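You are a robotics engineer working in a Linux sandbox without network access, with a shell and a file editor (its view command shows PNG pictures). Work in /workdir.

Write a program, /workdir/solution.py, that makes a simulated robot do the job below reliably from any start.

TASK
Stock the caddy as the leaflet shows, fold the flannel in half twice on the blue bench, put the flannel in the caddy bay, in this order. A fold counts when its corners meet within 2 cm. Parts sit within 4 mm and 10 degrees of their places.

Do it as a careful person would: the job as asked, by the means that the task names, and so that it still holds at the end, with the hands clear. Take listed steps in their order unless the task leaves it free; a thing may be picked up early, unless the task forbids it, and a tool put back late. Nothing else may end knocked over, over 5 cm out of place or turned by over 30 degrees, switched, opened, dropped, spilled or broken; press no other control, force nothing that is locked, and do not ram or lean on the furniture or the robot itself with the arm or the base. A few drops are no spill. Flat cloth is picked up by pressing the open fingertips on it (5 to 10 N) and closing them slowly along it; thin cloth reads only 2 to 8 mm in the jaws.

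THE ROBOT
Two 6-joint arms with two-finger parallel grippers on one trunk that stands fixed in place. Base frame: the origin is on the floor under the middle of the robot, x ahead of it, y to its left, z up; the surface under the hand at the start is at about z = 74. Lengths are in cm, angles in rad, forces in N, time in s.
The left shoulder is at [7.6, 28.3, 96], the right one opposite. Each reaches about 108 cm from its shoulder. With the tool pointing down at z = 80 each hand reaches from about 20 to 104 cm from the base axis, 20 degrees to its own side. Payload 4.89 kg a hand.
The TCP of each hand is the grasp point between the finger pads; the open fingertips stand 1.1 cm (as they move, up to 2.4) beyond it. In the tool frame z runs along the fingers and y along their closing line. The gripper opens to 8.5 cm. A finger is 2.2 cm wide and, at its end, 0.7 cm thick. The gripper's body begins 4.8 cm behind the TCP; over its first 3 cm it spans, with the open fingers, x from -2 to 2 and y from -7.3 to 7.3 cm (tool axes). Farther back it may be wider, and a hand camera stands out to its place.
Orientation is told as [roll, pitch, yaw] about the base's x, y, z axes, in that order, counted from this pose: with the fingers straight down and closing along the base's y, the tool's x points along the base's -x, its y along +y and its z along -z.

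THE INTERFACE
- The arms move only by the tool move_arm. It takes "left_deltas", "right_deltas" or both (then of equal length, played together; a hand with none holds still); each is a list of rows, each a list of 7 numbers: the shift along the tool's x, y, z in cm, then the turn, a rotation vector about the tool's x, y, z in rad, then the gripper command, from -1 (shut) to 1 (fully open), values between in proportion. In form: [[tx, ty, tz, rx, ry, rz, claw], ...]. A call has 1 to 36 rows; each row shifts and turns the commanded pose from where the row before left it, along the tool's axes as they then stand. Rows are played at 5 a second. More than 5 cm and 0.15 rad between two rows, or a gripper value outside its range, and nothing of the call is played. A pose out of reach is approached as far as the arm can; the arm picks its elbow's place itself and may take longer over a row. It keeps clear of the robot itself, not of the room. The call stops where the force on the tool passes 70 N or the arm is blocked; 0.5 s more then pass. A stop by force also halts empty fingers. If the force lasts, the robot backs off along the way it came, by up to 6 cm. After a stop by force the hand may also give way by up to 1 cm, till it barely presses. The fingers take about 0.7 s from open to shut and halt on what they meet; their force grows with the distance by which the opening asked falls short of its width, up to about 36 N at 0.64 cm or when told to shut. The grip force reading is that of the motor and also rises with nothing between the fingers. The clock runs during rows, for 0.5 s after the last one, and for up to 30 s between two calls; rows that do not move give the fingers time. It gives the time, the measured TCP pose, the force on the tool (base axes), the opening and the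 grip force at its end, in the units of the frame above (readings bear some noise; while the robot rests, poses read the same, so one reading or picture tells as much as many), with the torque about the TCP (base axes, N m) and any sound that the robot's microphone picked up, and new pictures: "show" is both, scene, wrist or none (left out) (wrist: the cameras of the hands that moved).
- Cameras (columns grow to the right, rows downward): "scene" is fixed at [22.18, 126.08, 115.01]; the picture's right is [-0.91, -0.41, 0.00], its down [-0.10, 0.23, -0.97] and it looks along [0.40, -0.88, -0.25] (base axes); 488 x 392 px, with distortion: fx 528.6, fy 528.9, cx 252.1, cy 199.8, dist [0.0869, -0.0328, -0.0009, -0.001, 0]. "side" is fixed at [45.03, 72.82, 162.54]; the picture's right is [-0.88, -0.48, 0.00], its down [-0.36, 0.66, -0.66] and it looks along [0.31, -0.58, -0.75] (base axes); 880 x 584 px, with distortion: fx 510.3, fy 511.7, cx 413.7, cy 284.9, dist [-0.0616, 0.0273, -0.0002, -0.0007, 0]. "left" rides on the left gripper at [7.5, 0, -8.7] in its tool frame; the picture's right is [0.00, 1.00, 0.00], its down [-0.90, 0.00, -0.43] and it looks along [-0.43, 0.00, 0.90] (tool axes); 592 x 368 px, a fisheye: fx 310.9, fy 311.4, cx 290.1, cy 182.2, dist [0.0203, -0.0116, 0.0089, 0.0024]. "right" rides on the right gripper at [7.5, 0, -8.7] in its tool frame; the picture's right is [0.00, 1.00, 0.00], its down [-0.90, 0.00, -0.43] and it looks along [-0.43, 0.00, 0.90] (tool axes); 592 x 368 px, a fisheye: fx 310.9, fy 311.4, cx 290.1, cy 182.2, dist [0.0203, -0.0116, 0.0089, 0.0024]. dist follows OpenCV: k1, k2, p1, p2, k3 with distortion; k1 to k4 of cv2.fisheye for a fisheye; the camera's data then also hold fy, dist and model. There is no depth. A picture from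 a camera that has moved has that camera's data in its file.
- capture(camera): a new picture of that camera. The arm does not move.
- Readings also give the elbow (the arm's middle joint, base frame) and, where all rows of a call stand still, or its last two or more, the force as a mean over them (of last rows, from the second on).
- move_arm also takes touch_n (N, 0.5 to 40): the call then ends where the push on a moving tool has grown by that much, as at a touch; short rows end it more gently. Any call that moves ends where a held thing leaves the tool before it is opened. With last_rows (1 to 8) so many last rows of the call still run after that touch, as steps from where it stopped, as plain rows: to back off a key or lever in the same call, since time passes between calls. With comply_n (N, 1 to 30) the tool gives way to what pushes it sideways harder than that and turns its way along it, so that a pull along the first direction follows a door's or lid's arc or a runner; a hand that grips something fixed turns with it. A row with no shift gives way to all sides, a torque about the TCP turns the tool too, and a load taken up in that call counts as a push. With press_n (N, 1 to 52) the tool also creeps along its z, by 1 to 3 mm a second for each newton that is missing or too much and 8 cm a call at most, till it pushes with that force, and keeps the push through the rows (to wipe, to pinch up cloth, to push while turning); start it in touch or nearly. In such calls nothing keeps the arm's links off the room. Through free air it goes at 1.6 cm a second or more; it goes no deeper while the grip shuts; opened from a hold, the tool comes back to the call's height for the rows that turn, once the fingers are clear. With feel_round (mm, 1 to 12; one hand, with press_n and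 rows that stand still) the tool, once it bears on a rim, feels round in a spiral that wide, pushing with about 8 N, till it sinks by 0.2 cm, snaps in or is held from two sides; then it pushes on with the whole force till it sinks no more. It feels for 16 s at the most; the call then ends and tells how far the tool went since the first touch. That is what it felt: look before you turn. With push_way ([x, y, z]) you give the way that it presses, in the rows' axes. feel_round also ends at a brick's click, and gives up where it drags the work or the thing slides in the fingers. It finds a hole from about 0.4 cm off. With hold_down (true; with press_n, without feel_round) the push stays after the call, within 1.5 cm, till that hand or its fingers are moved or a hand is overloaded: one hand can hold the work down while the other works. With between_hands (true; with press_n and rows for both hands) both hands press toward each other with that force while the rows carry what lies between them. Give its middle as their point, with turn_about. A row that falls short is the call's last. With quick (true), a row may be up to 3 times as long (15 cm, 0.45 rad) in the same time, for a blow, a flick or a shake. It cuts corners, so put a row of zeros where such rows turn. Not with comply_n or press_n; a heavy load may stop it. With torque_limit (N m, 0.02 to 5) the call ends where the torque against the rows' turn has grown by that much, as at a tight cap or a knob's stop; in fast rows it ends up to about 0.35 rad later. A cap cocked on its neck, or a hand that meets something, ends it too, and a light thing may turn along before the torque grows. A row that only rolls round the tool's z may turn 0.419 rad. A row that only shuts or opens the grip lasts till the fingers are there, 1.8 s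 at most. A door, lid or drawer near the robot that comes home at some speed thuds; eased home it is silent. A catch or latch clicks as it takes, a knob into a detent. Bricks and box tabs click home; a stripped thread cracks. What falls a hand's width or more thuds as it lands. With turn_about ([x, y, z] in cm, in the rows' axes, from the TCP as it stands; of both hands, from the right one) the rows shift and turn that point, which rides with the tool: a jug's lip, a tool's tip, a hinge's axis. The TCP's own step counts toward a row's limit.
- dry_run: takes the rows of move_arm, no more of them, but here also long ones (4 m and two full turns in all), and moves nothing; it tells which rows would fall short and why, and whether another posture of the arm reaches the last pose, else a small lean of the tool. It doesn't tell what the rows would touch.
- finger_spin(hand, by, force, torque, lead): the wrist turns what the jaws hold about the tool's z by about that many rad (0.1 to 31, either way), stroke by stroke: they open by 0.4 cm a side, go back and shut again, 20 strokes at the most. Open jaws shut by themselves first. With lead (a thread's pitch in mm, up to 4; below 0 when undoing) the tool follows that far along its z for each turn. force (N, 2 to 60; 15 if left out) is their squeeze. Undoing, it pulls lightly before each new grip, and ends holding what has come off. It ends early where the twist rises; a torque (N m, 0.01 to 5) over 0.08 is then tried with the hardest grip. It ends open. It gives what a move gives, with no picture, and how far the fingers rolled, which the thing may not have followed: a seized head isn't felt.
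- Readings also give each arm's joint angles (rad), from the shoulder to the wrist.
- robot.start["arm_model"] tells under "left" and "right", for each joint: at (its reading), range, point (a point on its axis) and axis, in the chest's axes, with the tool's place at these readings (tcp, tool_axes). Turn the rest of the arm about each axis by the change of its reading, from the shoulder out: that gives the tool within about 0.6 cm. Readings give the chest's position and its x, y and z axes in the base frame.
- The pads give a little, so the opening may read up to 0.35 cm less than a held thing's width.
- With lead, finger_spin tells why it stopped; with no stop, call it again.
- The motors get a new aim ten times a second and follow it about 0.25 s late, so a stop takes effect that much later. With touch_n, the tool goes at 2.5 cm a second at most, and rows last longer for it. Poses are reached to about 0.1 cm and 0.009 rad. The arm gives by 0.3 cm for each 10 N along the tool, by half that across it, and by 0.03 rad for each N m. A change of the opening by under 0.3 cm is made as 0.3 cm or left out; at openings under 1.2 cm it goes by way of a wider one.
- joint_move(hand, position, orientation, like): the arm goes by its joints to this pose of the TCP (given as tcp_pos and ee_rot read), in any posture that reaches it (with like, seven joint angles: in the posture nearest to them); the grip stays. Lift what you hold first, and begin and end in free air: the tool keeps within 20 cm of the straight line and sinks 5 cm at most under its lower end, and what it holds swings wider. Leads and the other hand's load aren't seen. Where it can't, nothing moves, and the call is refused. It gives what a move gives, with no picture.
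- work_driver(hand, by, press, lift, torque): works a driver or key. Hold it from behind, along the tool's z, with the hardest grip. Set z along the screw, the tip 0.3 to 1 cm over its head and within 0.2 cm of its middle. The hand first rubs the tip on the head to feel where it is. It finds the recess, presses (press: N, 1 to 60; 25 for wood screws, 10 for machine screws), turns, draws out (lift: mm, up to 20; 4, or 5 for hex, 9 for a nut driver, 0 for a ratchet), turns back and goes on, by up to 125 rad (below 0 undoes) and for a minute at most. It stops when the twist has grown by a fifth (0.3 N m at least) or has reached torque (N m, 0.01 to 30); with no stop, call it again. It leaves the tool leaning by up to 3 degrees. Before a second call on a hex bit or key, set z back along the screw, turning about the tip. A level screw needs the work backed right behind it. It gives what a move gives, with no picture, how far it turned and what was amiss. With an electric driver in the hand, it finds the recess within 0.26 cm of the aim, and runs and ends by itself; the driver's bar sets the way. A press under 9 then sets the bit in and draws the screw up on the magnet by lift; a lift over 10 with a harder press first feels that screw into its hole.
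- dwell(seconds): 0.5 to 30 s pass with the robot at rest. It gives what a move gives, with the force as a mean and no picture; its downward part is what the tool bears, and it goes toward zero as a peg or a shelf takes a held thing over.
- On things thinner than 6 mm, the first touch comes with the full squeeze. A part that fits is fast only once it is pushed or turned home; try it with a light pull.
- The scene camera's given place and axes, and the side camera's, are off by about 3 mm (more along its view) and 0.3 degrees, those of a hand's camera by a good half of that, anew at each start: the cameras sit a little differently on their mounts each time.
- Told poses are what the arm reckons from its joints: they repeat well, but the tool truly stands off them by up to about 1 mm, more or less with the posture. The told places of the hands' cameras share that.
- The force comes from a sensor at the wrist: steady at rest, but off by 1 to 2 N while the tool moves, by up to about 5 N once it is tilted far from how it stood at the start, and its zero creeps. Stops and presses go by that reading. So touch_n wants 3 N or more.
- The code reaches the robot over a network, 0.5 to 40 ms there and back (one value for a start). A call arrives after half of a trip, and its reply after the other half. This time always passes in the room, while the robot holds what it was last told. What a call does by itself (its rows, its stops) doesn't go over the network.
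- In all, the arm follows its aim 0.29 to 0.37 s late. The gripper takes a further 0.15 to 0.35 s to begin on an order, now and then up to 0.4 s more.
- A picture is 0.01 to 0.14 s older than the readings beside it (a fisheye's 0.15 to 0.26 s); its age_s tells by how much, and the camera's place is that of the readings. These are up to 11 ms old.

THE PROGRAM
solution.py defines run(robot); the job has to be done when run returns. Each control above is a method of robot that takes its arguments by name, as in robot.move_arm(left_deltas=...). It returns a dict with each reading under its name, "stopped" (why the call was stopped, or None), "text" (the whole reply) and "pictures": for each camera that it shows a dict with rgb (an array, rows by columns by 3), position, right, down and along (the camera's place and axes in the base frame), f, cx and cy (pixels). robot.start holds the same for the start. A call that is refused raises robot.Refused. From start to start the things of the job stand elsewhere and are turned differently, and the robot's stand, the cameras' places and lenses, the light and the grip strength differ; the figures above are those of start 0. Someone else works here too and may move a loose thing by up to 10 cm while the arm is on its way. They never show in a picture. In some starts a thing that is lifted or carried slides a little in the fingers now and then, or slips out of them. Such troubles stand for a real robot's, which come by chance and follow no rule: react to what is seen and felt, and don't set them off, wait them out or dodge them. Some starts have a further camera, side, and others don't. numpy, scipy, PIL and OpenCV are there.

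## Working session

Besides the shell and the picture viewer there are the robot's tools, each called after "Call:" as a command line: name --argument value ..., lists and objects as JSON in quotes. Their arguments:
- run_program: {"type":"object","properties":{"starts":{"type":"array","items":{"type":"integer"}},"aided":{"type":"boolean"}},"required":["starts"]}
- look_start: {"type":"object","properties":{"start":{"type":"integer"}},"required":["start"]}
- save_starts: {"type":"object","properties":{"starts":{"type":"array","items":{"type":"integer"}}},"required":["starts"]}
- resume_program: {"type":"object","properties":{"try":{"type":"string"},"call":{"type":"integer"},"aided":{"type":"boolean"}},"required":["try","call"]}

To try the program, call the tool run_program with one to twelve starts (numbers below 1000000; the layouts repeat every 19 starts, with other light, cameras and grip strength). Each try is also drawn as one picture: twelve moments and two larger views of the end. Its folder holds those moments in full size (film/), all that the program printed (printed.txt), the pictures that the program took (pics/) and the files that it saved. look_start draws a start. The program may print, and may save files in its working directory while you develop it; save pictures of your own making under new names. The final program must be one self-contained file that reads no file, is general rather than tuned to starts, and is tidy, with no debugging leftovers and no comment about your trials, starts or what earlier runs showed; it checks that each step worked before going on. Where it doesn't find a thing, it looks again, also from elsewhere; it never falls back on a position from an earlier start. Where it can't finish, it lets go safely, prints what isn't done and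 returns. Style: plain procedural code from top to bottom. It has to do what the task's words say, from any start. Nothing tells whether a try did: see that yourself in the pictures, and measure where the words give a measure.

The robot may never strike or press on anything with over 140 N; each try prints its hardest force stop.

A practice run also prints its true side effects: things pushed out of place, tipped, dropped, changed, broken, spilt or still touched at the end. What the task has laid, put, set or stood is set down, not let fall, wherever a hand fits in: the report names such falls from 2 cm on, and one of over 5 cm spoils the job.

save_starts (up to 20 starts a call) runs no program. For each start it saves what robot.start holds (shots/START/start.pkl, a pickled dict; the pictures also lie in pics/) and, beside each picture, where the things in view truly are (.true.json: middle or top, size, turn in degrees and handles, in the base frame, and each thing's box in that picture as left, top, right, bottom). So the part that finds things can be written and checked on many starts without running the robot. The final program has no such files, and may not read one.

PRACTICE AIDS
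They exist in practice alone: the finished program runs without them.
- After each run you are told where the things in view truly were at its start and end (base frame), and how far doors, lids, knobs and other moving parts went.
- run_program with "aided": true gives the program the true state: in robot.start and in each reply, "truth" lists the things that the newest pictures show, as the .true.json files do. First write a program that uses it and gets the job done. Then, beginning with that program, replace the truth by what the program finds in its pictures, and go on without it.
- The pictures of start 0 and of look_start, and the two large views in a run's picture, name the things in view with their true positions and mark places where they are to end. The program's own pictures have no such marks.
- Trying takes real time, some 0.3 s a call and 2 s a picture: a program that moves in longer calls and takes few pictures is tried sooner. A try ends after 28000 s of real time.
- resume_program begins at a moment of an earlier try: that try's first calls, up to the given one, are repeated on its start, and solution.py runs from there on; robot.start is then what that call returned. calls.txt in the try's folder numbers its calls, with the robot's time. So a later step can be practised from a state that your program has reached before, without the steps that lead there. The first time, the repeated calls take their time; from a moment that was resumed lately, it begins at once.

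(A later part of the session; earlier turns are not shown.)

Call:
run_program --starts '[0,1,2,3,4,5,6,7,8,9,10,11]' --aided true

```text
start 0: the program ran to its end; ended at 42 s after 19 calls; force stops 0; side effects: none; picture: runs/003_start0/film.png
truly, at the start (base frame, cm): cream jar middle [77.6, 42.9, 76.3], turned -107.0 degrees; welt brush middle [89.7, 31.7, 75.9], turned -58.0 degrees; suede eraser middle [73.2, 13.4, 75.7], turned 69.0 degrees; white dauber middle [62.6, 19.9, 76.9], turned -127.0 degrees; red dauber middle [77.7, 27.4, 76.9], turned 180.0 degrees; flannel middle [91.1, 15.1, 75.8], its own corners [[97.4, 22.6, 74.4], [95.0, 13.3, 74.1], [95.9, 4.3, 76.1], [80.1, 21.1, 74.1]], 28% lying open; blue bench top [94.7, -9.7, 74.0], turned -90.0 degrees; caddy bay top [86.2, -43.2, 74.5], turned -90.0 degrees; dauber block middle [67.2, 7.3, 75.0], turned -90.0 degrees; shine caddy middle [82.4, -43.2, 75.5], turned -90.0 degrees
truly, at the end (base frame, cm): cream jar middle [77.6, 42.9, 76.3], turned -107.0 degrees; welt brush middle [89.7, 31.7, 75.9], turned -58.0 degrees; suede eraser middle [73.2, 13.4, 75.7], turned 69.0 degrees; white dauber middle [62.6, 19.9, 76.9], turned -127.0 degrees; red dauber middle [77.7, 27.4, 76.9], turned 180.0 degrees; flannel middle [91.1, 15.1, 75.8], its own corners [[97.4, 22.6, 74.4], [95.0, 13.3, 74.1], [95.9, 4.3, 76.1], [80.1, 21.1, 74.1]], 28% lying open; blue bench top [94.7, -9.7, 74.0], turned -90.0 degrees; caddy bay top [86.2, -43.2, 74.5], turned -90.0 degrees; dauber block middle [67.2, 7.3, 75.0], turned -90.0 degrees; shine caddy middle [82.4, -43.2, 75.5], turned -90.0 degrees
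, 'centre': [62.6, 19.9, 76.9], 'size': [2.4, 2.4, 5.9], 'yaw': -127.0, 'tilt': 0, 'foot_top_z': [74.0, 79.9]}, {'name': 'red dauber', 'centre': [77.7, 27.4, 76.9], 'size': [2.4, 2.4, 5.9], 'yaw': 180.0, 'tilt': 0, 'foot_top_z': [74.0, 79.9]}, {'name': 'flannel', 'centre': [91.1, 15.1, 75.8], 'corners': [[95.9, 4.3, 76.1], [97.4, 22.6, 74.4], [80.1, 21.1, 74.1], [84.2, 7.2, 74.1]], 'top_z': 79.9, 'own_corners': [[97.4, 22.6, 74.4], [95.0, 13.3, 74.1], [95.9, 4.3, 76.1], [80.1, 21.1, 74.1]], 'lies_open': 0.28}, {'name': 'blue bench', 'top': [94.7, -9.7, 74.0], 'size': [118.0, 68.0], 'yaw': -90.0}, {'name': 'caddy bay', 'top': [86.2, -43.2, 74.5], 'size': [21.0, 21.4], 'yaw': -90.0}, {'name': 'dauber block', 'centre': [67.2, 7.3, 75.0], 'size': [9.5, 4.5, 2.0], 'yaw': -90.0, 'tilt': 0, 'foot_top_z': [74.0, 76.0]}, {'name': 'shine caddy', 'centre': [82.4, -43.2, 75.5], 'size': [22.5, 30.5, 3.0], 'yaw': -90.0, 'tilt': 0, 'foot_top_z': [74.0, 77.0]}]
left [66, 32, 122] [ 66.02  32.01 121.98] [0.002, 0.202, 0.0] 2.5 [-0.049, 0.522, 0.0, 0.923, 1.244, 1.581, -0.049]
right [66, -25, 122] [ 66.03 -25.05 122.02] [0.002, 0.201, 0.002] 4.5 [0.051, 0.562, 0.0, 0.862, 1.223, 1.559, 0.047]
right [85.7, -44.7, 99] [ 85.7  -44.71  99.05] [-0.002, -0.7, 0.002] 7.3 [-0.215, 0.81, 0.0, 1.182, 2.679, 1.433, -0.166]
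right [66.7, -43.2, 97] [ 66.7  -43.11  96.96] [-0.003, 0.197, -0.002] 9.7 [-0.204, 0.63, 0.0, 1.41, 1.848, 1.613, -0.199]
right [71.7, -49.7, 95] [ 71.64 -49.76  94.95] [-0.001, 0.096, 1.564] 13.3 [-0.187, 0.553, 0.0, 1.635, 2.208, 1.665, -1.752]
right [71.7, -36.7, 95] [ 71.76 -36.7   94.97] [-0.004, 0.097, -1.569] 19.3 [-0.26, 0.552, 0.0, 1.621, 2.143, 1.477, 1.307]
right [60, -25, 110] [ 59.91 -25.06 110.03] [0.002, 0.201, 0.002] 22.9 [0.054, 0.419, 0.0, 1.388, 1.606, 1.559, 0.051]
left [70.1, 42.9, 96] [70.17 42.93 95.97] [0.0, -0.002, 0.0] 26.4 [-0.201, 0.651, 0.0, 1.407, 2.058, 1.571, -0.201]
left [82.2, 31.7, 96] [82.14 31.69 95.99] [0.0, 0.0, -0.002] 29.4 [-0.037, 0.967, 0.0, 0.827, 1.794, 1.571, -0.038]
left [65.7, 13.4, 96] [65.69 13.4  96.17] [-0.002, 0.004, 0.0] 32.8 [0.218, 0.679, 0.0, 1.351, 2.026, 1.569, 0.218]
left [55.1, 19.9, 96] [55.08 19.95 95.99] [0.002, -0.005, 0.0] 35.6 [0.15, 0.426, 0.0, 1.777, 2.208, 1.574, 0.15]
left [70.2, 27.4, 96] [70.22 27.48 95.94] [-0.002, 0.004, 0.0] 38.7 [0.016, 0.684, 0.0, 1.347, 2.03, 1.569, 0.016]
left [59.7, 7.3, 96] [59.8   7.19 95.93] [0.002, 0.002, 0.002] 41.9 [0.325, 0.627, 0.0, 1.449, 2.073, 1.573, 0.326]

start 1: the program ran to its end; ended at 42 s after 19 calls; force stops 0; side effects: none; picture: runs/003_start1/film.png
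truly, at the start (base frame, cm): cream jar middle [62.1, 40.6, 76.3], turned -107.0 degrees; welt brush middle [63.0, 31.6, 75.9], turned -71.0 degrees; suede eraser middle [87.3, 38.1, 75.7], turned -105.0 degrees; white dauber middle [64.5, 19.8, 76.9], turned 90.0 degrees; red dauber middle [76.9, 3.0, 76.9], turned 136.0 degrees; flannel middle [87.3, 19.4, 76.3], its own corners [[94.9, 27.5, 76.5], [90.5, 17.7, 74.1], [92.4, 9.9, 77.1], [80.1, 23.9, 74.1]], 26% lying open; blue bench top [89.7, -4.7, 74.0], turned -90.0 degrees; caddy bay top [81.2, -38.2, 74.5], turned -90.0 degrees; dauber block middle [62.2, 12.3, 75.0], turned -90.0 degrees; shine caddy middle [77.4, -38.2, 75.5], turned -90.0 degrees; laces middle [67.2, 71.5, 74.9], turned -85.0 degrees
truly, at the end (base frame, cm): cream jar middle [62.1, 40.6, 76.3], turned -107.0 degrees; welt brush middle [63.0, 31.6, 75.9], turned -71.0 degrees; suede eraser middle [87.3, 38.1, 75.7], turned -105.0 degrees; white dauber middle [64.5, 19.8, 76.9], turned 90.0 degrees; red dauber middle [76.9, 3.0, 76.9], turned 136.0 degrees; flannel middle [87.3, 19.4, 76.3], its own corners [[94.9, 27.5, 76.5], [90.5, 17.7, 74.1], [92.4, 9.9, 77.1], [80.1, 23.9, 74.1]], 26% lying open; blue bench top [89.7, -4.7, 74.0], turned -90.0 degrees; caddy bay top [81.2, -38.2, 74.5], turned -90.0 degrees; dauber block middle [62.2, 12.3, 75.0], turned -90.0 degrees; shine caddy middle [77.4, -38.2, 75.5], turned -90.0 degrees; leaflet middle [105.8, -23.7, 87.3], turned -95.0 degrees
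9.9]}, {'name': 'red dauber', 'centre': [76.9, 3.0, 76.9], 'size': [2.4, 2.4, 5.9], 'yaw': 136.0, 'tilt': 0, 'foot_top_z': [74.0, 79.9]}, {'name': 'flannel', 'centre': [87.3, 19.4, 76.3], 'corners': [[92.4, 9.9, 77.1], [94.9, 27.5, 76.5], [80.1, 23.9, 74.1], [79.4, 12.5, 74.1]], 'top_z': 80.6, 'own_corners': [[94.9, 27.5, 76.5], [90.5, 17.7, 74.1], [92.4, 9.9, 77.1], [80.1, 23.9, 74.1]], 'lies_open': 0.26}, {'name': 'blue bench', 'top': [89.7, -4.7, 74.0], 'size': [118.0, 68.0], 'yaw': -90.0}, {'name': 'caddy bay', 'top': [81.2, -38.2, 74.5], 'size': [21.0, 21.4], 'yaw': -90.0}, {'name': 'dauber block', 'centre': [62.2, 12.3, 75.0], 'size': [9.5, 4.5, 2.0], 'yaw': -90.0, 'tilt': 0, 'foot_top_z': [74.0, 76.0]}, {'name': 'shine caddy', 'centre': [77.4, -38.2, 75.5], 'size': [22.5, 30.5, 3.0], 'yaw': -90.0, 'tilt': 0, 'foot_top_z': [74.0, 77.0]}, {'name': 'laces', 'centre': [67.2, 71.5, 74.9], 'size': [6.0, 3.0, 1.8], 'yaw': -85.0, 'tilt': 0, 'foot_top_z': [74.0, 75.8]}]
left [66, 32, 122] [ 65.93  32.02 121.95] [-0.004, 0.199, -0.002] 2.1 [-0.049, 0.518, 0.0, 0.932, 1.251, 1.578, -0.049]
right [66, -25, 122] [ 66.01 -25.01 121.98] [0.0, 0.201, 0.0] 4.1 [0.051, 0.56, 0.0, 0.864, 1.225, 1.56, 0.049]
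right [80.7, -39.7, 99] [ 80.75 -39.77  99.08] [0.0, -0.7, 0.002] 6.8 [-0.159, 0.7, 0.0, 1.382, 2.775, 1.468, -0.124]
right [61.7, -38.2, 97] [ 61.76 -38.09  96.98] [-0.002, 0.199, 0.0] 9.2 [-0.145, 0.529, 0.0, 1.581, 1.913, 1.6, -0.141]
right [66.7, -44.7, 95] [ 66.66 -44.63  94.97] [0.002, 0.101, 1.566] 12.9 [-0.117, 0.463, 0.0, 1.784, 2.255, 1.67, -1.684]
right [66.7, -31.7, 95] [ 66.67 -31.78  95.01] [0.0, 0.102, -1.572] 18.9 [-0.202, 0.45, 0.0, 1.792, 2.222, 1.471, 1.368]
right [60, -25, 110] [ 59.97 -25.06 110.01] [0.002, 0.201, 0.002] 22.6 [0.054, 0.419, 0.0, 1.388, 1.606, 1.559, 0.051]
left [54.6, 40.6, 96] [54.59 40.6  95.84] [0.0, -0.002, 0.0] 26.1 [-0.216, 0.337, 0.0, 1.916, 2.255, 1.571, -0.216]
left [55.5, 31.6, 96] [55.49 31.62 95.94] [0.0, -0.002, 0.0] 28.8 [-0.054, 0.372, 0.0, 1.862, 2.236, 1.571, -0.054]
left [79.8, 38.1, 96] [79.81 38.17 95.76] [0.0, 0.007, 0.0] 32.3 [-0.119, 0.887, 0.0, 0.984, 1.864, 1.571, -0.119]
left [57.0, 19.8, 96] [57.06 19.85 95.88] [0.0, 0.002, 0.0] 36.0 [0.147, 0.468, 0.0, 1.716, 2.182, 1.571, 0.147]
left [69.4, 3.0, 96] [69.41  2.92 96.08] [0.0, 0.0, 0.0] 39.2 [0.337, 0.869, 0.0, 1.009, 1.878, 1.571, 0.337]
left [54.7, 12.3, 96] [54.56 12.28 95.96] [0.0, -0.002, 0.0] 42.3 [0.274, 0.482, 0.0, 1.689, 2.173, 1.571, 0.274]

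start 2: the program ran to its end; ended at 43 s after 19 calls; force stops 0; side effects: none; picture: runs/003_start2/film.png
truly, at the start (base frame, cm): cream jar middle [74.0, 41.1, 76.3], turned -98.0 degrees; welt brush middle [63.6, 42.3, 75.9], turned 80.0 degrees; suede eraser middle [84.0, 29.5, 75.7], turned 106.0 degrees; white dauber middle [64.5, 23.6, 76.9], turned -138.0 degrees; red dauber middle [72.5, 29.5, 76.9], turned 75.0 degrees; flannel middle [85.1, 15.5, 75.8], its own corners [[93.5, 23.2, 75.6], [88.7, 13.6, 74.1], [84.8, 4.0, 79.2], [77.6, 22.0, 74.1]], 28% lying open; blue bench top [89.7, -9.7, 74.0], turned -90.0 degrees; caddy bay top [81.2, -43.2, 74.5], turned -90.0 degrees; dauber block middle [62.2, 7.3, 75.0], turned -90.0 degrees; laces middle [67.2, 66.5, 74.9], turned -85.0 degrees
truly, at the end (base frame, cm): cream jar middle [74.0, 41.1, 76.3], turned -98.0 degrees; welt brush middle [63.6, 42.3, 75.9], turned 80.0 degrees; suede eraser middle [84.0, 29.5, 75.7], turned 106.0 degrees; white dauber middle [64.5, 23.6, 76.9], turned -138.0 degrees; red dauber middle [72.5, 29.5, 76.9], turned 75.0 degrees; flannel middle [85.1, 15.5, 75.8], its own corners [[93.5, 23.2, 75.6], [88.7, 13.6, 74.1], [84.8, 4.0, 79.2], [77.6, 22.0, 74.1]], 28% lying open; blue bench top [89.7, -9.7, 74.0], turned -90.0 degrees; caddy bay top [81.2, -43.2, 74.5], turned -90.0 degrees; dauber block middle [62.2, 7.3, 75.0], turned -90.0 degrees; shine caddy middle [77.4, -43.2, 75.5], turned -90.0 degrees
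 dauber', 'centre': [64.5, 23.6, 76.9], 'size': [2.4, 2.4, 5.9], 'yaw': -138.0, 'tilt': 0, 'foot_top_z': [74.0, 79.9]}, {'name': 'red dauber', 'centre': [72.5, 29.5, 76.9], 'size': [2.4, 2.4, 5.9], 'yaw': 75.0, 'tilt': 0, 'foot_top_z': [74.0, 79.9]}, {'name': 'flannel', 'centre': [85.1, 15.5, 75.8], 'corners': [[93.5, 23.2, 75.6], [79.6, 24.5, 75.6], [79.6, 4.9, 74.6], [84.8, 4.0, 79.2]], 'top_z': 80.2, 'own_corners': [[93.5, 23.2, 75.6], [88.7, 13.6, 74.1], [84.8, 4.0, 79.2], [77.6, 22.0, 74.1]], 'lies_open': 0.28}, {'name': 'blue bench', 'top': [89.7, -9.7, 74.0], 'size': [118.0, 68.0], 'yaw': -90.0}, {'name': 'caddy bay', 'top': [81.2, -43.2, 74.5], 'size': [21.0, 21.4], 'yaw': -90.0}, {'name': 'dauber block', 'centre': [62.2, 7.3, 75.0], 'size': [9.5, 4.5, 2.0], 'yaw': -90.0, 'tilt': 0, 'foot_top_z': [74.0, 76.0]}, {'name': 'laces', 'centre': [67.2, 66.5, 74.9], 'size': [6.0, 3.0, 1.8], 'yaw': -85.0, 'tilt': 0, 'foot_top_z': [74.0, 75.8]}]
left [66, 32, 122] [ 65.98  32.01 122.  ] [0.002, 0.199, 0.0] 2.1 [-0.049, 0.52, 0.0, 0.929, 1.248, 1.583, -0.047]
right [66, -25, 122] [ 65.95 -24.94 121.94] [-0.003, 0.199, -0.002] 4.4 [0.052, 0.56, 0.0, 0.867, 1.227, 1.564, 0.052]
right [80.7, -44.7, 99] [ 80.75 -44.63  99.04] [0.0, -0.698, 0.002] 7.3 [-0.229, 0.698, 0.0, 1.382, 2.765, 1.424, -0.178]
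right [61.7, -43.2, 97] [ 61.66 -43.21  96.96] [0.004, 0.197, 0.003] 9.8 [-0.222, 0.524, 0.0, 1.588, 1.918, 1.611, -0.222]
right [66.7, -49.7, 95] [ 66.71 -49.69  95.  ] [0.002, 0.101, 1.566] 13.5 [-0.201, 0.459, 0.0, 1.792, 2.267, 1.67, -1.766]
right [66.7, -36.7, 95] [ 66.71 -36.74  94.96] [-0.004, 0.098, -1.567] 19.6 [-0.283, 0.454, 0.0, 1.784, 2.206, 1.478, 1.283]
right [60, -25, 110] [ 59.92 -24.99 109.98] [0.0, 0.196, -0.005] 23.2 [0.056, 0.417, 0.0, 1.389, 1.613, 1.56, 0.059]
left [66.5, 41.1, 96] [66.45 41.19 95.89] [-0.001, -0.007, 0.0] 26.6 [-0.187, 0.572, 0.0, 1.545, 2.122, 1.569, -0.188]
left [56.1, 42.3, 96] [56.11 42.29 96.01] [-0.006, 0.002, 0.0] 29.4 [-0.241, 0.365, 0.0, 1.869, 2.232, 1.567, -0.241]
left [76.5, 29.5, 96] [76.47 29.43 95.99] [0.005, -0.003, 0.0] 32.9 [-0.01, 0.819, 0.0, 1.107, 1.927, 1.576, -0.01]
left [57.0, 23.6, 96] [56.97 23.61 95.96] [-0.002, -0.002, 0.0] 36.3 [0.084, 0.44, 0.0, 1.759, 2.201, 1.569, 0.084]
left [65.0, 29.5, 96] [65.03 29.57 95.96] [-0.002, 0.0, 0.0] 39.0 [-0.016, 0.567, 0.0, 1.552, 2.119, 1.569, -0.014]
left [54.7, 7.3, 96] [54.65  7.25 95.89] [0.0, -0.002, 0.0] 42.6 [0.349, 0.534, 0.0, 1.606, 2.142, 1.573, 0.351]

start 3: the program ran to its end; ended at 43 s after 19 calls; force stops 0; side effects: none; picture: runs/003_start3/film.png
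truly, at the start (base frame, cm): cream jar middle [83.5, 7.5, 76.3], turned 99.0 degrees; welt brush middle [75.2, 29.7, 75.9], turned -81.0 degrees; suede eraser middle [92.1, 49.5, 75.7], turned -81.0 degrees; white dauber middle [68.5, 35.9, 76.9], turned -30.0 degrees; red dauber middle [73.5, 3.4, 76.9], turned 169.0 degrees; flannel middle [94.5, 20.1, 76.0], its own corners [[104.7, 25.0, 75.9], [98.3, 17.6, 74.1], [93.8, 11.4, 78.2], [89.0, 27.5, 74.1]], 26% lying open; blue bench top [94.7, -4.7, 74.0], turned -90.0 degrees; caddy bay top [86.2, -38.2, 74.5], turned -90.0 degrees; dauber block middle [67.2, 12.3, 75.0], turned -90.0 degrees; shine caddy middle [82.4, -38.2, 75.5], turned -90.0 degrees
truly, at the end (base frame, cm): cream jar middle [83.5, 7.5, 76.3], turned 99.0 degrees; welt brush middle [75.2, 29.7, 75.9], turned -81.0 degrees; suede eraser middle [92.1, 49.5, 75.7], turned -81.0 degrees; white dauber middle [68.5, 35.9, 76.9], turned -30.0 degrees; red dauber middle [73.5, 3.4, 76.9], turned 169.0 degrees; flannel middle [94.5, 20.1, 76.0], its own corners [[104.7, 25.0, 75.9], [98.3, 17.6, 74.1], [93.8, 11.4, 78.2], [89.0, 27.5, 74.1]], 26% lying open; blue bench top [94.7, -4.7, 74.0], turned -90.0 degrees; caddy bay top [86.2, -38.2, 74.5], turned -90.0 degrees; dauber block middle [67.2, 12.3, 75.0], turned -90.0 degrees; shine caddy middle [82.4, -38.2, 75.5], turned -90.0 degrees
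 dauber', 'centre': [68.5, 35.9, 76.9], 'size': [2.4, 2.4, 5.9], 'yaw': -30.0, 'tilt': 0, 'foot_top_z': [74.0, 79.9]}, {'name': 'red dauber', 'centre': [73.5, 3.4, 76.9], 'size': [2.4, 2.4, 5.9], 'yaw': 169.0, 'tilt': 0, 'foot_top_z': [74.0, 79.9]}, {'name': 'flannel', 'centre': [94.5, 20.1, 76.0], 'corners': [[104.7, 25.0, 75.9], [89.0, 27.5, 74.1], [85.4, 13.7, 74.4], [95.2, 10.2, 75.5]], 'top_z': 80.6, 'own_corners': [[104.7, 25.0, 75.9], [98.3, 17.6, 74.1], [93.8, 11.4, 78.2], [89.0, 27.5, 74.1]], 'lies_open': 0.26}, {'name': 'blue bench', 'top': [94.7, -4.7, 74.0], 'size': [118.0, 68.0], 'yaw': -90.0}, {'name': 'caddy bay', 'top': [86.2, -38.2, 74.5], 'size': [21.0, 21.4], 'yaw': -90.0}, {'name': 'dauber block', 'centre': [67.2, 12.3, 75.0], 'size': [9.5, 4.5, 2.0], 'yaw': -90.0, 'tilt': 0, 'foot_top_z': [74.0, 76.0]}, {'name': 'shine caddy', 'centre': [82.4, -38.2, 75.5], 'size': [22.5, 30.5, 3.0], 'yaw': -90.0, 'tilt': 0, 'foot_top_z': [74.0, 77.0]}]
left [66, 32, 122] [ 65.98  32.03 121.99] [-0.002, 0.199, -0.002] 1.5 [-0.049, 0.52, 0.0, 0.929, 1.25, 1.58, -0.049]
right [66, -25, 122] [ 66.05 -25.02 122.02] [0.002, 0.202, 0.0] 3.3 [0.051, 0.564, 0.0, 0.86, 1.222, 1.559, 0.049]
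right [85.7, -39.7, 99] [ 85.72 -39.74  99.1 ] [0.002, -0.698, 0.002] 6.1 [-0.148, 0.81, 0.0, 1.178, 2.681, 1.475, -0.115]
right [66.7, -38.2, 97] [ 66.66 -38.1   96.88] [-0.007, 0.195, -0.004] 8.6 [-0.134, 0.632, 0.0, 1.41, 1.848, 1.602, -0.127]
right [71.7, -44.7, 95] [ 71.75 -44.73  94.94] [0.002, 0.098, 1.567] 12.2 [-0.108, 0.56, 0.0, 1.621, 2.19, 1.669, -1.677]
right [71.7, -31.7, 95] [ 71.63 -31.72  94.96] [0.002, 0.097, -1.564] 18.2 [-0.187, 0.548, 0.0, 1.632, 2.162, 1.475, 1.377]
right [60, -25, 110] [ 60.01 -25.04 110.07] [0.002, 0.203, 0.0] 21.8 [0.056, 0.421, 0.0, 1.382, 1.602, 1.559, 0.054]
left [76.0, 7.5, 96] [75.99  7.48 96.  ] [0.003, 0.0, 0.0] 25.9 [0.26, 0.984, 0.0, 0.791, 1.775, 1.574, 0.262]
left [67.7, 29.7, 96] [67.73 29.71 96.06] [0.001, 0.0, 0.0] 29.3 [-0.016, 0.621, 0.0, 1.456, 2.077, 1.573, -0.016]
left [84.6, 49.5, 96] [84.63 49.49 95.93] [0.001, 0.002, 0.0] 32.8 [-0.243, 1.042, 0.0, 0.684, 1.724, 1.573, -0.243]
left [61.0, 35.9, 96] [61.03 35.88 96.02] [0.001, 0.0, 0.0] 36.2 [-0.117, 0.469, 0.0, 1.709, 2.178, 1.573, -0.117]
left [66.0, 3.4, 96] [65.92  3.43 96.18] [-0.005, -0.003, 0.0] 40.1 [0.346, 0.784, 0.0, 1.164, 1.953, 1.567, 0.346]
left [59.7, 12.3, 96] [59.67 12.21 96.03] [0.002, 0.0, 0.0] 42.8 [0.255, 0.574, 0.0, 1.536, 2.11, 1.573, 0.255]

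start 4: the program ran to its end; ended at 41 s after 19 calls; force stops 0; side effects: none; picture: runs/003_start4/film.png
truly, at the start (base frame, cm): cream jar middle [60.6, 37.2, 76.3], turned -109.0 degrees; welt brush middle [63.4, 51.7, 75.9], turned 100.0 degrees; suede eraser middle [59.9, 30.1, 75.7], turned -11.0 degrees; white dauber middle [54.0, 32.8, 76.9], turned 168.0 degrees; red dauber middle [69.7, 10.2, 76.9], turned -156.0 degrees; flannel middle [80.0, 24.9, 75.9], its own corners [[85.8, 33.2, 74.2], [84.4, 22.4, 74.1], [79.9, 13.1, 77.9], [73.2, 30.7, 74.1]], 31% lying open; blue bench top [84.7, 0.3, 74.0], turned -90.0 degrees; caddy bay top [76.2, -33.2, 74.5], turned -90.0 degrees; dauber block middle [57.2, 17.3, 75.0], turned -90.0 degrees; shine caddy middle [72.4, -33.2, 75.5], turned -90.0 degrees; laces middle [62.2, 76.5, 74.9], turned -85.0 degrees
truly, at the end (base frame, cm): cream jar middle [60.6, 37.2, 76.3], turned -109.0 degrees; welt brush middle [63.4, 51.7, 75.9], turned 100.0 degrees; suede eraser middle [59.9, 30.1, 75.7], turned -11.0 degrees; white dauber middle [54.0, 32.8, 76.9], turned 168.0 degrees; red dauber middle [69.7, 10.2, 76.9], turned -156.0 degrees; flannel middle [80.0, 24.9, 75.9], its own corners [[85.8, 33.2, 74.2], [84.4, 22.4, 74.1], [79.9, 13.1, 77.9], [73.2, 30.7, 74.1]], 31% lying open; blue bench top [84.7, 0.3, 74.0], turned -90.0 degrees; caddy bay top [76.2, -33.2, 74.5], turned -90.0 degrees; dauber block middle [57.2, 17.3, 75.0], turned -90.0 degrees; shine caddy middle [72.4, -33.2, 75.5], turned -90.0 degrees; leaflet middle [105.3, -22.9, 87.3], turned -91.0 degrees
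 dauber', 'centre': [69.7, 10.2, 76.9], 'size': [2.4, 2.4, 5.9], 'yaw': -156.0, 'tilt': 0, 'foot_top_z': [74.0, 79.9]}, {'name': 'flannel', 'centre': [80.0, 24.9, 75.9], 'corners': [[90.4, 26.1, 74.5], [73.6, 33.9, 74.7], [68.0, 28.4, 74.9], [79.9, 13.1, 77.9]], 'top_z': 79.8, 'own_corners': [[85.8, 33.2, 74.2], [84.4, 22.4, 74.1], [79.9, 13.1, 77.9], [73.2, 30.7, 74.1]], 'lies_open': 0.31}, {'name': 'blue bench', 'top': [84.7, 0.3, 74.0], 'size': [118.0, 68.0], 'yaw': -90.0}, {'name': 'caddy bay', 'top': [76.2, -33.2, 74.5], 'size': [21.0, 21.4], 'yaw': -90.0}, {'name': 'dauber block', 'centre': [57.2, 17.3, 75.0], 'size': [9.5, 4.5, 2.0], 'yaw': -90.0, 'tilt': 0, 'foot_top_z': [74.0, 76.0]}, {'name': 'shine caddy', 'centre': [72.4, -33.2, 75.5], 'size': [22.5, 30.5, 3.0], 'yaw': -90.0, 'tilt': 0, 'foot_top_z': [74.0, 77.0]}, {'name': 'laces', 'centre': [62.2, 76.5, 74.9], 'size': [6.0, 3.0, 1.8], 'yaw': -85.0, 'tilt': 0, 'foot_top_z': [74.0, 75.8]}]
left [66, 32, 122] [ 65.99  31.95 122.02] [0.004, 0.203, 0.0] 2.1 [-0.047, 0.522, 0.0, 0.925, 1.244, 1.583, -0.047]
right [66, -25, 122] [ 66.01 -25.04 121.98] [0.0, 0.204, 0.002] 4.6 [0.051, 0.562, 0.0, 0.862, 1.222, 1.56, 0.049]
right [75.7, -34.7, 99] [ 75.77 -34.71  99.  ] [0.002, -0.703, -0.002] 7.1 [-0.094, 0.606, 0.0, 1.552, 2.861, 1.51, -0.07]
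right [56.7, -33.2, 97] [ 56.66 -33.11  96.99] [-0.002, 0.197, -0.004] 9.6 [-0.075, 0.435, 0.0, 1.728, 1.965, 1.587, -0.07]
right [61.7, -39.7, 95] [ 61.73 -39.7   95.  ] [0.002, 0.1, 1.574] 13.2 [-0.038, 0.38, 0.0, 1.909, 2.292, 1.67, -1.613]
right [61.7, -26.7, 95] [ 68.3  -34.12  95.02] [0.005, 0.098, 2.981] 16.3 [-0.075, 0.347, 0.0, 1.991, 2.436, 1.585, -3.056]
right [60, -25, 110] [ 59.86 -25.04 109.99] [0.002, 0.197, 0.005] 22.0 [0.056, 0.415, 0.0, 1.391, 1.611, 1.559, 0.051]
left [53.1, 37.2, 96] [53.05 37.19 95.91] [-0.002, -0.003, 0.0] 25.6 [-0.159, 0.309, 0.0, 1.957, 2.267, 1.569, -0.159]
left [55.9, 51.7, 96] [55.9  51.69 95.91] [0.002, 0.0, 0.0] 28.5 [-0.4, 0.379, 0.0, 1.855, 2.234, 1.573, -0.4]
left [52.4, 30.1, 96] [52.38 30.16 96.14] [-0.005, 0.005, 0.0] 31.9 [-0.031, 0.316, 0.0, 1.939, 2.25, 1.566, -0.031]
left [46.5, 32.8, 96] [46.56 32.74 96.01] [0.005, 0.0, 0.0] 34.4 [-0.086, 0.188, 0.0, 2.115, 2.306, 1.576, -0.086]
left [62.2, 10.2, 96] [62.23 10.25 96.12] [-0.007, 0.004, 0.0] 38.0 [0.271, 0.639, 0.0, 1.424, 2.061, 1.564, 0.272]
left [49.7, 17.3, 96] [49.78 17.37 96.04] [-0.004, 0.004, 0.0] 40.9 [0.209, 0.351, 0.0, 1.89, 2.239, 1.567, 0.209]

start 5: the program ran to its end; ended at 45 s after 19 calls; force stops 0; side effects: none; picture: runs/003_start5/film.png
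truly, at the start (base frame, cm): cream jar middle [73.0, 40.6, 76.3], turned 112.0 degrees; welt brush middle [60.1, 1.9, 75.9], turned 171.0 degrees; suede eraser middle [59.6, 38.3, 75.7], turned -129.0 degrees; white dauber middle [66.2, 10.3, 76.9], turned 159.0 degrees; red dauber middle [52.3, 36.2, 76.9], turned -95.0 degrees; flannel middle [83.3, 26.8, 76.0], its own corners [[90.0, 32.5, 78.1], [88.4, 26.2, 74.1], [89.1, 18.3, 76.2], [75.2, 30.9, 74.1]], 26% lying open; blue bench top [84.7, 0.3, 74.0], turned -90.0 degrees; caddy bay top [76.2, -33.2, 74.5], turned -90.0 degrees; shine caddy middle [72.4, -33.2, 75.5], turned -90.0 degrees; dauber block middle [57.2, 17.3, 75.0], turned -90.0 degrees; leaflet middle [100.9, -26.1, 87.3], turned -91.0 degrees
truly, at the end (base frame, cm): cream jar middle [73.0, 40.6, 76.3], turned 112.0 degrees; welt brush middle [60.1, 1.9, 75.9], turned 171.0 degrees; suede eraser middle [59.6, 38.3, 75.7], turned -129.0 degrees; white dauber middle [66.2, 10.3, 76.9], turned 159.0 degrees; red dauber middle [52.3, 36.2, 76.9], turned -95.0 degrees; flannel middle [83.3, 26.8, 76.0], its own corners [[90.0, 32.5, 78.1], [88.4, 26.2, 74.1], [89.1, 18.3, 76.2], [75.2, 30.9, 74.1]], 26% lying open; blue bench top [84.7, 0.3, 74.0], turned -90.0 degrees; caddy bay top [76.2, -33.2, 74.5], turned -90.0 degrees; dauber block middle [57.2, 17.3, 75.0], turned -90.0 degrees; shine caddy middle [72.4, -33.2, 75.5], turned -90.0 degrees; leaflet middle [100.9, -26.1, 87.3], turned -91.0 degrees
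ed dauber', 'centre': [52.3, 36.2, 76.9], 'size': [2.4, 2.4, 5.9], 'yaw': -95.0, 'tilt': 0, 'foot_top_z': [74.0, 79.9]}, {'name': 'flannel', 'centre': [83.3, 26.8, 76.0], 'corners': [[90.0, 32.5, 78.1], [77.1, 33.1, 75.1], [73.8, 22.4, 74.1], [89.1, 18.3, 76.2]], 'top_z': 79.9, 'own_corners': [[90.0, 32.5, 78.1], [88.4, 26.2, 74.1], [89.1, 18.3, 76.2], [75.2, 30.9, 74.1]], 'lies_open': 0.26}, {'name': 'blue bench', 'top': [84.7, 0.3, 74.0], 'size': [118.0, 68.0], 'yaw': -90.0}, {'name': 'caddy bay', 'top': [76.2, -33.2, 74.5], 'size': [21.0, 21.4], 'yaw': -90.0}, {'name': 'shine caddy', 'centre': [72.4, -33.2, 75.5], 'size': [22.5, 30.5, 3.0], 'yaw': -90.0, 'tilt': 0, 'foot_top_z': [74.0, 77.0]}, {'name': 'dauber block', 'centre': [57.2, 17.3, 75.0], 'size': [9.5, 4.5, 2.0], 'yaw': -90.0, 'tilt': 0, 'foot_top_z': [74.0, 76.0]}, {'name': 'leaflet', 'centre': [100.9, -26.1, 87.3], 'size': [42.0, 19.3, 26.5], 'yaw': -91.0, 'tilt': 0, 'foot_top_z': [74.0, 100.5]}]
left [66, 32, 122] [ 66.03  31.94 121.98] [0.0, 0.198, 0.0] 2.5 [-0.049, 0.522, 0.0, 0.925, 1.248, 1.58, -0.047]
right [66, -25, 122] [ 65.95 -24.95 122.  ] [-0.002, 0.201, 0.002] 4.7 [0.052, 0.56, 0.0, 0.864, 1.223, 1.562, 0.051]
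right [75.7, -34.7, 99] [ 75.78 -34.6   99.02] [0.0, -0.7, -0.005] 7.2 [-0.093, 0.606, 0.0, 1.55, 2.854, 1.515, -0.066]
right [56.7, -33.2, 97] [ 56.68 -33.27  97.04] [0.0, 0.203, 0.0] 9.6 [-0.077, 0.436, 0.0, 1.724, 1.958, 1.587, -0.075]
right [61.7, -39.7, 95] [ 61.64 -39.69  94.99] [-0.004, 0.101, 1.571] 13.3 [-0.037, 0.379, 0.0, 1.915, 2.3, 1.672, -1.609]
right [61.7, -26.7, 95] [ 61.72 -26.72  95.01] [-0.002, 0.101, -1.565] 19.3 [-0.129, 0.363, 0.0, 1.929, 2.278, 1.47, 1.435]
right [60, -25, 110] [ 60.01 -25.11 109.96] [0.002, 0.196, 0.0] 23.0 [0.054, 0.419, 0.0, 1.389, 1.613, 1.559, 0.054]
left [65.5, 40.6, 96] [65.54 40.57 95.97] [0.004, -0.007, 0.0] 26.2 [-0.18, 0.553, 0.0, 1.574, 2.135, 1.573, -0.18]
left [52.6, 1.9, 96] [52.64  1.83 96.07] [0.0, 0.002, 0.0] 30.5 [0.438, 0.56, 0.0, 1.557, 2.117, 1.571, 0.438]
left [52.1, 38.3, 96] [52.12 38.29 95.97] [-0.002, -0.002, 0.0] 34.6 [-0.183, 0.288, 0.0, 1.983, 2.272, 1.569, -0.183]
left [58.7, 10.3, 96] [58.68 10.31 95.86] [0.002, 0.002, 0.0] 38.3 [0.286, 0.576, 0.0, 1.539, 2.114, 1.573, 0.288]
left [44.8, 36.2, 96] [44.78 36.17 95.99] [0.002, 0.0, 0.0] 42.0 [-0.166, 0.14, 0.0, 2.176, 2.316, 1.573, -0.166]
left [49.7, 17.3, 96] [49.72 17.28 96.03] [-0.003, 0.0, 0.002] 45.3 [0.211, 0.351, 0.0, 1.894, 2.244, 1.567, 0.211]

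start 6: the program ran to its end; ended at 41 s after 19 calls; force stops 0; side effects: none; picture: runs/003_start6/film.png
truly, at the start (base frame, cm): cream jar middle [61.9, 23.5, 76.3], turned 81.0 degrees; welt brush middle [71.7, 7.5, 75.9], turned -86.0 degrees; suede eraser middle [69.4, 33.1, 75.7], turned -92.0 degrees; white dauber middle [57.4, 17.6, 76.9], turned -110.0 degrees; red dauber middle [72.5, 24.5, 76.9], turned 42.0 degrees; flannel middle [87.5, 13.2, 76.1], its own corners [[98.3, 15.6, 75.4], [91.2, 10.2, 74.1], [84.6, 0.2, 74.1], [81.8, 19.6, 74.1]], 26% lying open; blue bench top [89.7, -9.7, 74.0], turned -90.0 degrees; caddy bay top [81.2, -43.2, 74.5], turned -90.0 degrees; dauber block middle [62.2, 7.3, 75.0], turned -90.0 degrees; laces middle [67.2, 66.5, 74.9], turned -85.0 degrees; shine caddy middle [77.4, -43.2, 75.5], turned -90.0 degrees
truly, at the end (base frame, cm): cream jar middle [61.9, 23.5, 76.3], turned 81.0 degrees; welt brush middle [71.7, 7.5, 75.9], turned -86.0 degrees; suede eraser middle [69.4, 33.1, 75.7], turned -92.0 degrees; white dauber middle [57.4, 17.6, 76.9], turned -110.0 degrees; red dauber middle [72.5, 24.5, 76.9], turned 42.0 degrees; flannel middle [87.5, 13.2, 76.1], its own corners [[98.3, 15.6, 75.4], [91.2, 10.2, 74.1], [84.6, 0.2, 74.1], [81.8, 19.6, 74.1]], 26% lying open; blue bench top [89.7, -9.7, 74.0], turned -90.0 degrees; caddy bay top [81.2, -43.2, 74.5], turned -90.0 degrees; dauber block middle [62.2, 7.3, 75.0], turned -90.0 degrees; shine caddy middle [77.4, -43.2, 75.5], turned -90.0 degrees
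 [72.5, 24.5, 76.9], 'size': [2.4, 2.4, 5.9], 'yaw': 42.0, 'tilt': 0, 'foot_top_z': [74.0, 79.9]}, {'name': 'flannel', 'centre': [87.5, 13.2, 76.1], 'corners': [[98.3, 15.6, 75.4], [84.5, 21.4, 76.9], [77.4, 12.0, 74.1], [84.6, 0.2, 74.1]], 'top_z': 80.3, 'own_corners': [[98.3, 15.6, 75.4], [91.2, 10.2, 74.1], [84.6, 0.2, 74.1], [81.8, 19.6, 74.1]], 'lies_open': 0.26}, {'name': 'blue bench', 'top': [89.7, -9.7, 74.0], 'size': [118.0, 68.0], 'yaw': -90.0}, {'name': 'caddy bay', 'top': [81.2, -43.2, 74.5], 'size': [21.0, 21.4], 'yaw': -90.0}, {'name': 'dauber block', 'centre': [62.2, 7.3, 75.0], 'size': [9.5, 4.5, 2.0], 'yaw': -90.0, 'tilt': 0, 'foot_top_z': [74.0, 76.0]}, {'name': 'laces', 'centre': [67.2, 66.5, 74.9], 'size': [6.0, 3.0, 1.8], 'yaw': -85.0, 'tilt': 0, 'foot_top_z': [74.0, 75.8]}, {'name': 'shine caddy', 'centre': [77.4, -43.2, 75.5], 'size': [22.5, 30.5, 3.0], 'yaw': -90.0, 'tilt': 0, 'foot_top_z': [74.0, 77.0]}]
left [66, 32, 122] [ 65.91  31.94 121.99] [0.002, 0.199, 0.0] 1.9 [-0.047, 0.518, 0.0, 0.932, 1.25, 1.581, -0.047]
right [66, -25, 122] [ 66.04 -24.94 121.96] [-0.002, 0.202, 0.002] 4.3 [0.052, 0.564, 0.0, 0.86, 1.223, 1.562, 0.051]
right [80.7, -44.7, 99] [ 80.61 -44.72  99.06] [0.004, -0.703, -0.005] 6.9 [-0.23, 0.695, 0.0, 1.389, 2.775, 1.421, -0.175]
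right [61.7, -43.2, 97] [ 61.73 -43.25  97.01] [0.002, 0.199, -0.002] 9.4 [-0.223, 0.525, 0.0, 1.583, 1.915, 1.613, -0.218]
right [66.7, -49.7, 95] [ 66.74 -49.65  94.97] [0.002, 0.103, 1.572] 13.0 [-0.199, 0.459, 0.0, 1.794, 2.271, 1.672, -1.772]
right [66.7, -36.7, 95] [ 72.89 -45.2   95.  ] [0.002, 0.105, 2.824] 15.8 [-0.237, 0.426, 0.0, 1.874, 2.405, 1.581, -3.063]
right [60, -25, 110] [ 60.15 -24.95 110.05] [0.0, 0.206, 0.002] 21.3 [0.056, 0.426, 0.0, 1.375, 1.595, 1.56, 0.054]
left [54.4, 23.5, 96] [54.39 23.5  95.96] [0.002, 0.0, 0.0] 24.7 [0.091, 0.391, 0.0, 1.833, 2.224, 1.573, 0.089]
left [64.2, 7.5, 96] [64.22  7.43 96.  ] [0.003, 0.004, 0.002] 27.8 [0.302, 0.709, 0.0, 1.304, 2.007, 1.573, 0.304]
left [61.900000000000006, 33.1, 96] [62.08 33.13 96.  ] [-0.002, 0.002, 0.0] 31.3 [-0.072, 0.497, 0.0, 1.665, 2.161, 1.569, -0.072]
left [49.9, 17.6, 96] [49.78 17.75 95.89] [0.003, -0.003, -0.007] 34.5 [0.206, 0.349, 0.0, 1.897, 2.25, 1.574, 0.197]
left [65.0, 24.5, 96] [65.   24.58 95.85] [-0.004, 0.003, 0.0] 37.6 [0.059, 0.592, 0.0, 1.513, 2.101, 1.567, 0.059]
left [54.7, 7.3, 96] [54.71  7.25 95.84] [0.004, -0.002, 0.002] 40.8 [0.351, 0.536, 0.0, 1.606, 2.143, 1.574, 0.351]

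start 7: the program ran to its end; ended at 40 s after 19 calls; force stops 0; side effects: none; picture: runs/003_start7/film.png
truly, at the start (base frame, cm): cream jar middle [71.7, 31.9, 76.3], turned -10.0 degrees; welt brush middle [84.9, 39.0, 75.9], turned 157.0 degrees; suede eraser middle [76.8, 23.5, 75.7], turned 119.0 degrees; white dauber middle [63.7, 17.5, 76.9], turned 159.0 degrees; red dauber middle [74.8, 0.1, 76.9], turned -2.0 degrees; flannel middle [87.9, 21.2, 76.1], its own corners [[97.9, 24.9, 74.1], [88.8, 18.2, 74.1], [86.0, 8.7, 76.6], [83.3, 29.4, 74.1]], 26% lying open; blue bench top [94.7, -9.7, 74.0], turned -90.0 degrees; caddy bay top [86.2, -43.2, 74.5], turned -90.0 degrees; dauber block middle [67.2, 7.3, 75.0], turned -90.0 degrees; laces middle [72.2, 66.5, 74.9], turned -85.0 degrees; nail tin middle [82.2, 66.5, 74.8], turned -90.0 degrees
truly, at the end (base frame, cm): cream jar middle [71.7, 31.9, 76.3], turned -10.0 degrees; welt brush middle [84.9, 39.0, 75.9], turned 157.0 degrees; suede eraser middle [76.8, 23.5, 75.7], turned 119.0 degrees; white dauber middle [63.7, 17.5, 76.9], turned 159.0 degrees; red dauber middle [74.8, 0.1, 76.9], turned -2.0 degrees; flannel middle [87.9, 21.2, 76.1], its own corners [[97.9, 24.9, 74.1], [88.8, 18.2, 74.1], [86.0, 8.7, 76.6], [83.3, 29.4, 74.1]], 26% lying open; blue bench top [94.7, -9.7, 74.0], turned -90.0 degrees; caddy bay top [86.2, -43.2, 74.5], turned -90.0 degrees; dauber block middle [67.2, 7.3, 75.0], turned -90.0 degrees; shine caddy middle [82.4, -43.2, 75.5], turned -90.0 degrees
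0, 79.9]}, {'name': 'red dauber', 'centre': [74.8, 0.1, 76.9], 'size': [2.4, 2.4, 5.9], 'yaw': -2.0, 'tilt': 0, 'foot_top_z': [74.0, 79.9]}, {'name': 'flannel', 'centre': [87.9, 21.2, 76.1], 'corners': [[97.9, 24.9, 74.1], [83.3, 29.4, 74.1], [78.4, 14.9, 75.2], [86.0, 8.7, 76.6]], 'top_z': 80.5, 'own_corners': [[97.9, 24.9, 74.1], [88.8, 18.2, 74.1], [86.0, 8.7, 76.6], [83.3, 29.4, 74.1]], 'lies_open': 0.26}, {'name': 'blue bench', 'top': [94.7, -9.7, 74.0], 'size': [118.0, 68.0], 'yaw': -90.0}, {'name': 'caddy bay', 'top': [86.2, -43.2, 74.5], 'size': [21.0, 21.4], 'yaw': -90.0}, {'name': 'dauber block', 'centre': [67.2, 7.3, 75.0], 'size': [9.5, 4.5, 2.0], 'yaw': -90.0, 'tilt': 0, 'foot_top_z': [74.0, 76.0]}, {'name': 'laces', 'centre': [72.2, 66.5, 74.9], 'size': [6.0, 3.0, 1.8], 'yaw': -85.0, 'tilt': 0, 'foot_top_z': [74.0, 75.8]}, {'name': 'nail tin', 'centre': [82.2, 66.5, 74.8], 'size': [4.7, 4.7, 1.7], 'yaw': -90.0, 'tilt': 0, 'foot_top_z': [74.0, 75.7]}]
left [66, 32, 122] [ 65.97  31.97 121.97] [0.004, 0.199, 0.0] 1.8 [-0.047, 0.52, 0.0, 0.929, 1.25, 1.583, -0.045]
right [66, -25, 122] [ 66.03 -25.01 122.02] [0.0, 0.197, 0.0] 3.8 [0.051, 0.562, 0.0, 0.862, 1.227, 1.562, 0.049]
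right [85.7, -44.7, 99] [ 85.62 -44.72  98.97] [-0.002, -0.696, 0.002] 6.6 [-0.213, 0.808, 0.0, 1.183, 2.677, 1.435, -0.166]
right [66.7, -43.2, 97] [ 66.64 -43.16  96.96] [0.0, 0.193, -0.002] 9.0 [-0.206, 0.628, 0.0, 1.414, 1.852, 1.611, -0.201]
right [71.7, -49.7, 95] [ 71.78 -49.64  95.04] [0.007, 0.101, 1.572] 12.6 [-0.183, 0.557, 0.0, 1.627, 2.194, 1.672, -1.756]
right [71.7, -36.7, 95] [ 71.63 -36.75  94.96] [0.002, 0.101, -1.567] 18.6 [-0.262, 0.55, 0.0, 1.628, 2.152, 1.473, 1.304]
right [60, -25, 110] [ 60.11 -25.05 110.06] [0.002, 0.204, -0.002] 22.2 [0.054, 0.422, 0.0, 1.381, 1.6, 1.559, 0.054]
left [64.2, 31.9, 96] [64.16 31.92 95.92] [-0.002, -0.004, 0.0] 25.2 [-0.051, 0.541, 0.0, 1.593, 2.138, 1.569, -0.051]
left [77.4, 39.0, 96] [77.39 39.03 96.01] [0.0, -0.004, 0.0] 28.0 [-0.133, 0.817, 0.0, 1.108, 1.929, 1.569, -0.133]
left [69.3, 23.5, 96] [69.32 23.53 95.98] [0.0, 0.002, 0.0] 31.0 [0.072, 0.684, 0.0, 1.349, 2.032, 1.571, 0.072]
left [56.2, 17.5, 96] [56.2  17.52 95.99] [0.0, 0.002, 0.0] 33.8 [0.185, 0.466, 0.0, 1.714, 2.18, 1.569, 0.185]
left [67.3, 0.1, 96] [67.32  0.1  95.95] [0.0, 0.002, 0.0] 37.0 [0.379, 0.86, 0.0, 1.03, 1.888, 1.569, 0.38]
left [59.7, 7.3, 96] [59.78  7.3  96.01] [0.0, 0.003, 0.0] 39.6 [0.323, 0.625, 0.0, 1.452, 2.073, 1.569, 0.325]

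start 8: the program ran to its end; ended at 42 s after 19 calls; force stops 0; side effects: none; picture: runs/003_start8/film.png
truly, at the start (base frame, cm): cream jar middle [67.7, 43.4, 76.3], turned -145.0 degrees; welt brush middle [75.2, 26.8, 75.9], turned 54.0 degrees; suede eraser middle [73.6, 16.9, 75.7], turned 122.0 degrees; white dauber middle [69.3, 36.3, 76.9], turned -148.0 degrees; red dauber middle [80.8, 6.7, 76.9], turned -4.0 degrees; flannel middle [90.1, 20.0, 76.0], its own corners [[94.2, 29.5, 78.3], [93.5, 19.3, 74.1], [95.7, 9.3, 76.7], [80.7, 25.2, 74.1]], 28% lying open; blue bench top [94.7, -9.7, 74.0], turned -90.0 degrees; caddy bay top [86.2, -43.2, 74.5], turned -90.0 degrees; dauber block middle [67.2, 7.3, 75.0], turned -90.0 degrees
truly, at the end (base frame, cm): cream jar middle [67.7, 43.4, 76.3], turned -145.0 degrees; welt brush middle [75.2, 26.8, 75.9], turned 54.0 degrees; suede eraser middle [73.6, 16.9, 75.7], turned 122.0 degrees; white dauber middle [69.3, 36.3, 76.9], turned -148.0 degrees; red dauber middle [80.8, 6.7, 76.9], turned -4.0 degrees; flannel middle [90.1, 20.0, 76.0], its own corners [[94.2, 29.5, 78.3], [93.5, 19.3, 74.1], [95.7, 9.3, 76.7], [80.7, 25.2, 74.1]], 28% lying open; blue bench top [94.7, -9.7, 74.0], turned -90.0 degrees; caddy bay top [86.2, -43.2, 74.5], turned -90.0 degrees; dauber block middle [67.2, 7.3, 75.0], turned -90.0 degrees; shine caddy middle [82.5, -43.2, 75.5], turned -90.0 degrees
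de eraser', 'centre': [73.6, 16.9, 75.7], 'size': [4.8, 2.0, 3.4], 'yaw': 122.0, 'tilt': 0, 'foot_top_z': [74.0, 77.4]}, {'name': 'white dauber', 'centre': [69.3, 36.3, 76.9], 'size': [2.4, 2.4, 5.9], 'yaw': -148.0, 'tilt': 0, 'foot_top_z': [74.0, 79.9]}, {'name': 'red dauber', 'centre': [80.8, 6.7, 76.9], 'size': [2.4, 2.4, 5.9], 'yaw': -4.0, 'tilt': 0, 'foot_top_z': [74.0, 79.9]}, {'name': 'flannel', 'centre': [90.1, 20.0, 76.0], 'corners': [[97.4, 25.5, 74.1], [80.7, 25.2, 74.1], [79.8, 14.2, 74.4], [95.7, 9.3, 76.7]], 'top_z': 80.0, 'own_corners': [[94.2, 29.5, 78.3], [93.5, 19.3, 74.1], [95.7, 9.3, 76.7], [80.7, 25.2, 74.1]], 'lies_open': 0.28}, {'name': 'blue bench', 'top': [94.7, -9.7, 74.0], 'size': [118.0, 68.0], 'yaw': -90.0}, {'name': 'caddy bay', 'top': [86.2, -43.2, 74.5], 'size': [21.0, 21.4], 'yaw': -90.0}, {'name': 'dauber block', 'centre': [67.2, 7.3, 75.0], 'size': [9.5, 4.5, 2.0], 'yaw': -90.0, 'tilt': 0, 'foot_top_z': [74.0, 76.0]}]
left [66, 32, 122] [ 66.04  31.97 122.01] [0.002, 0.203, -0.001] 2.1 [-0.047, 0.524, 0.0, 0.923, 1.244, 1.581, -0.047]
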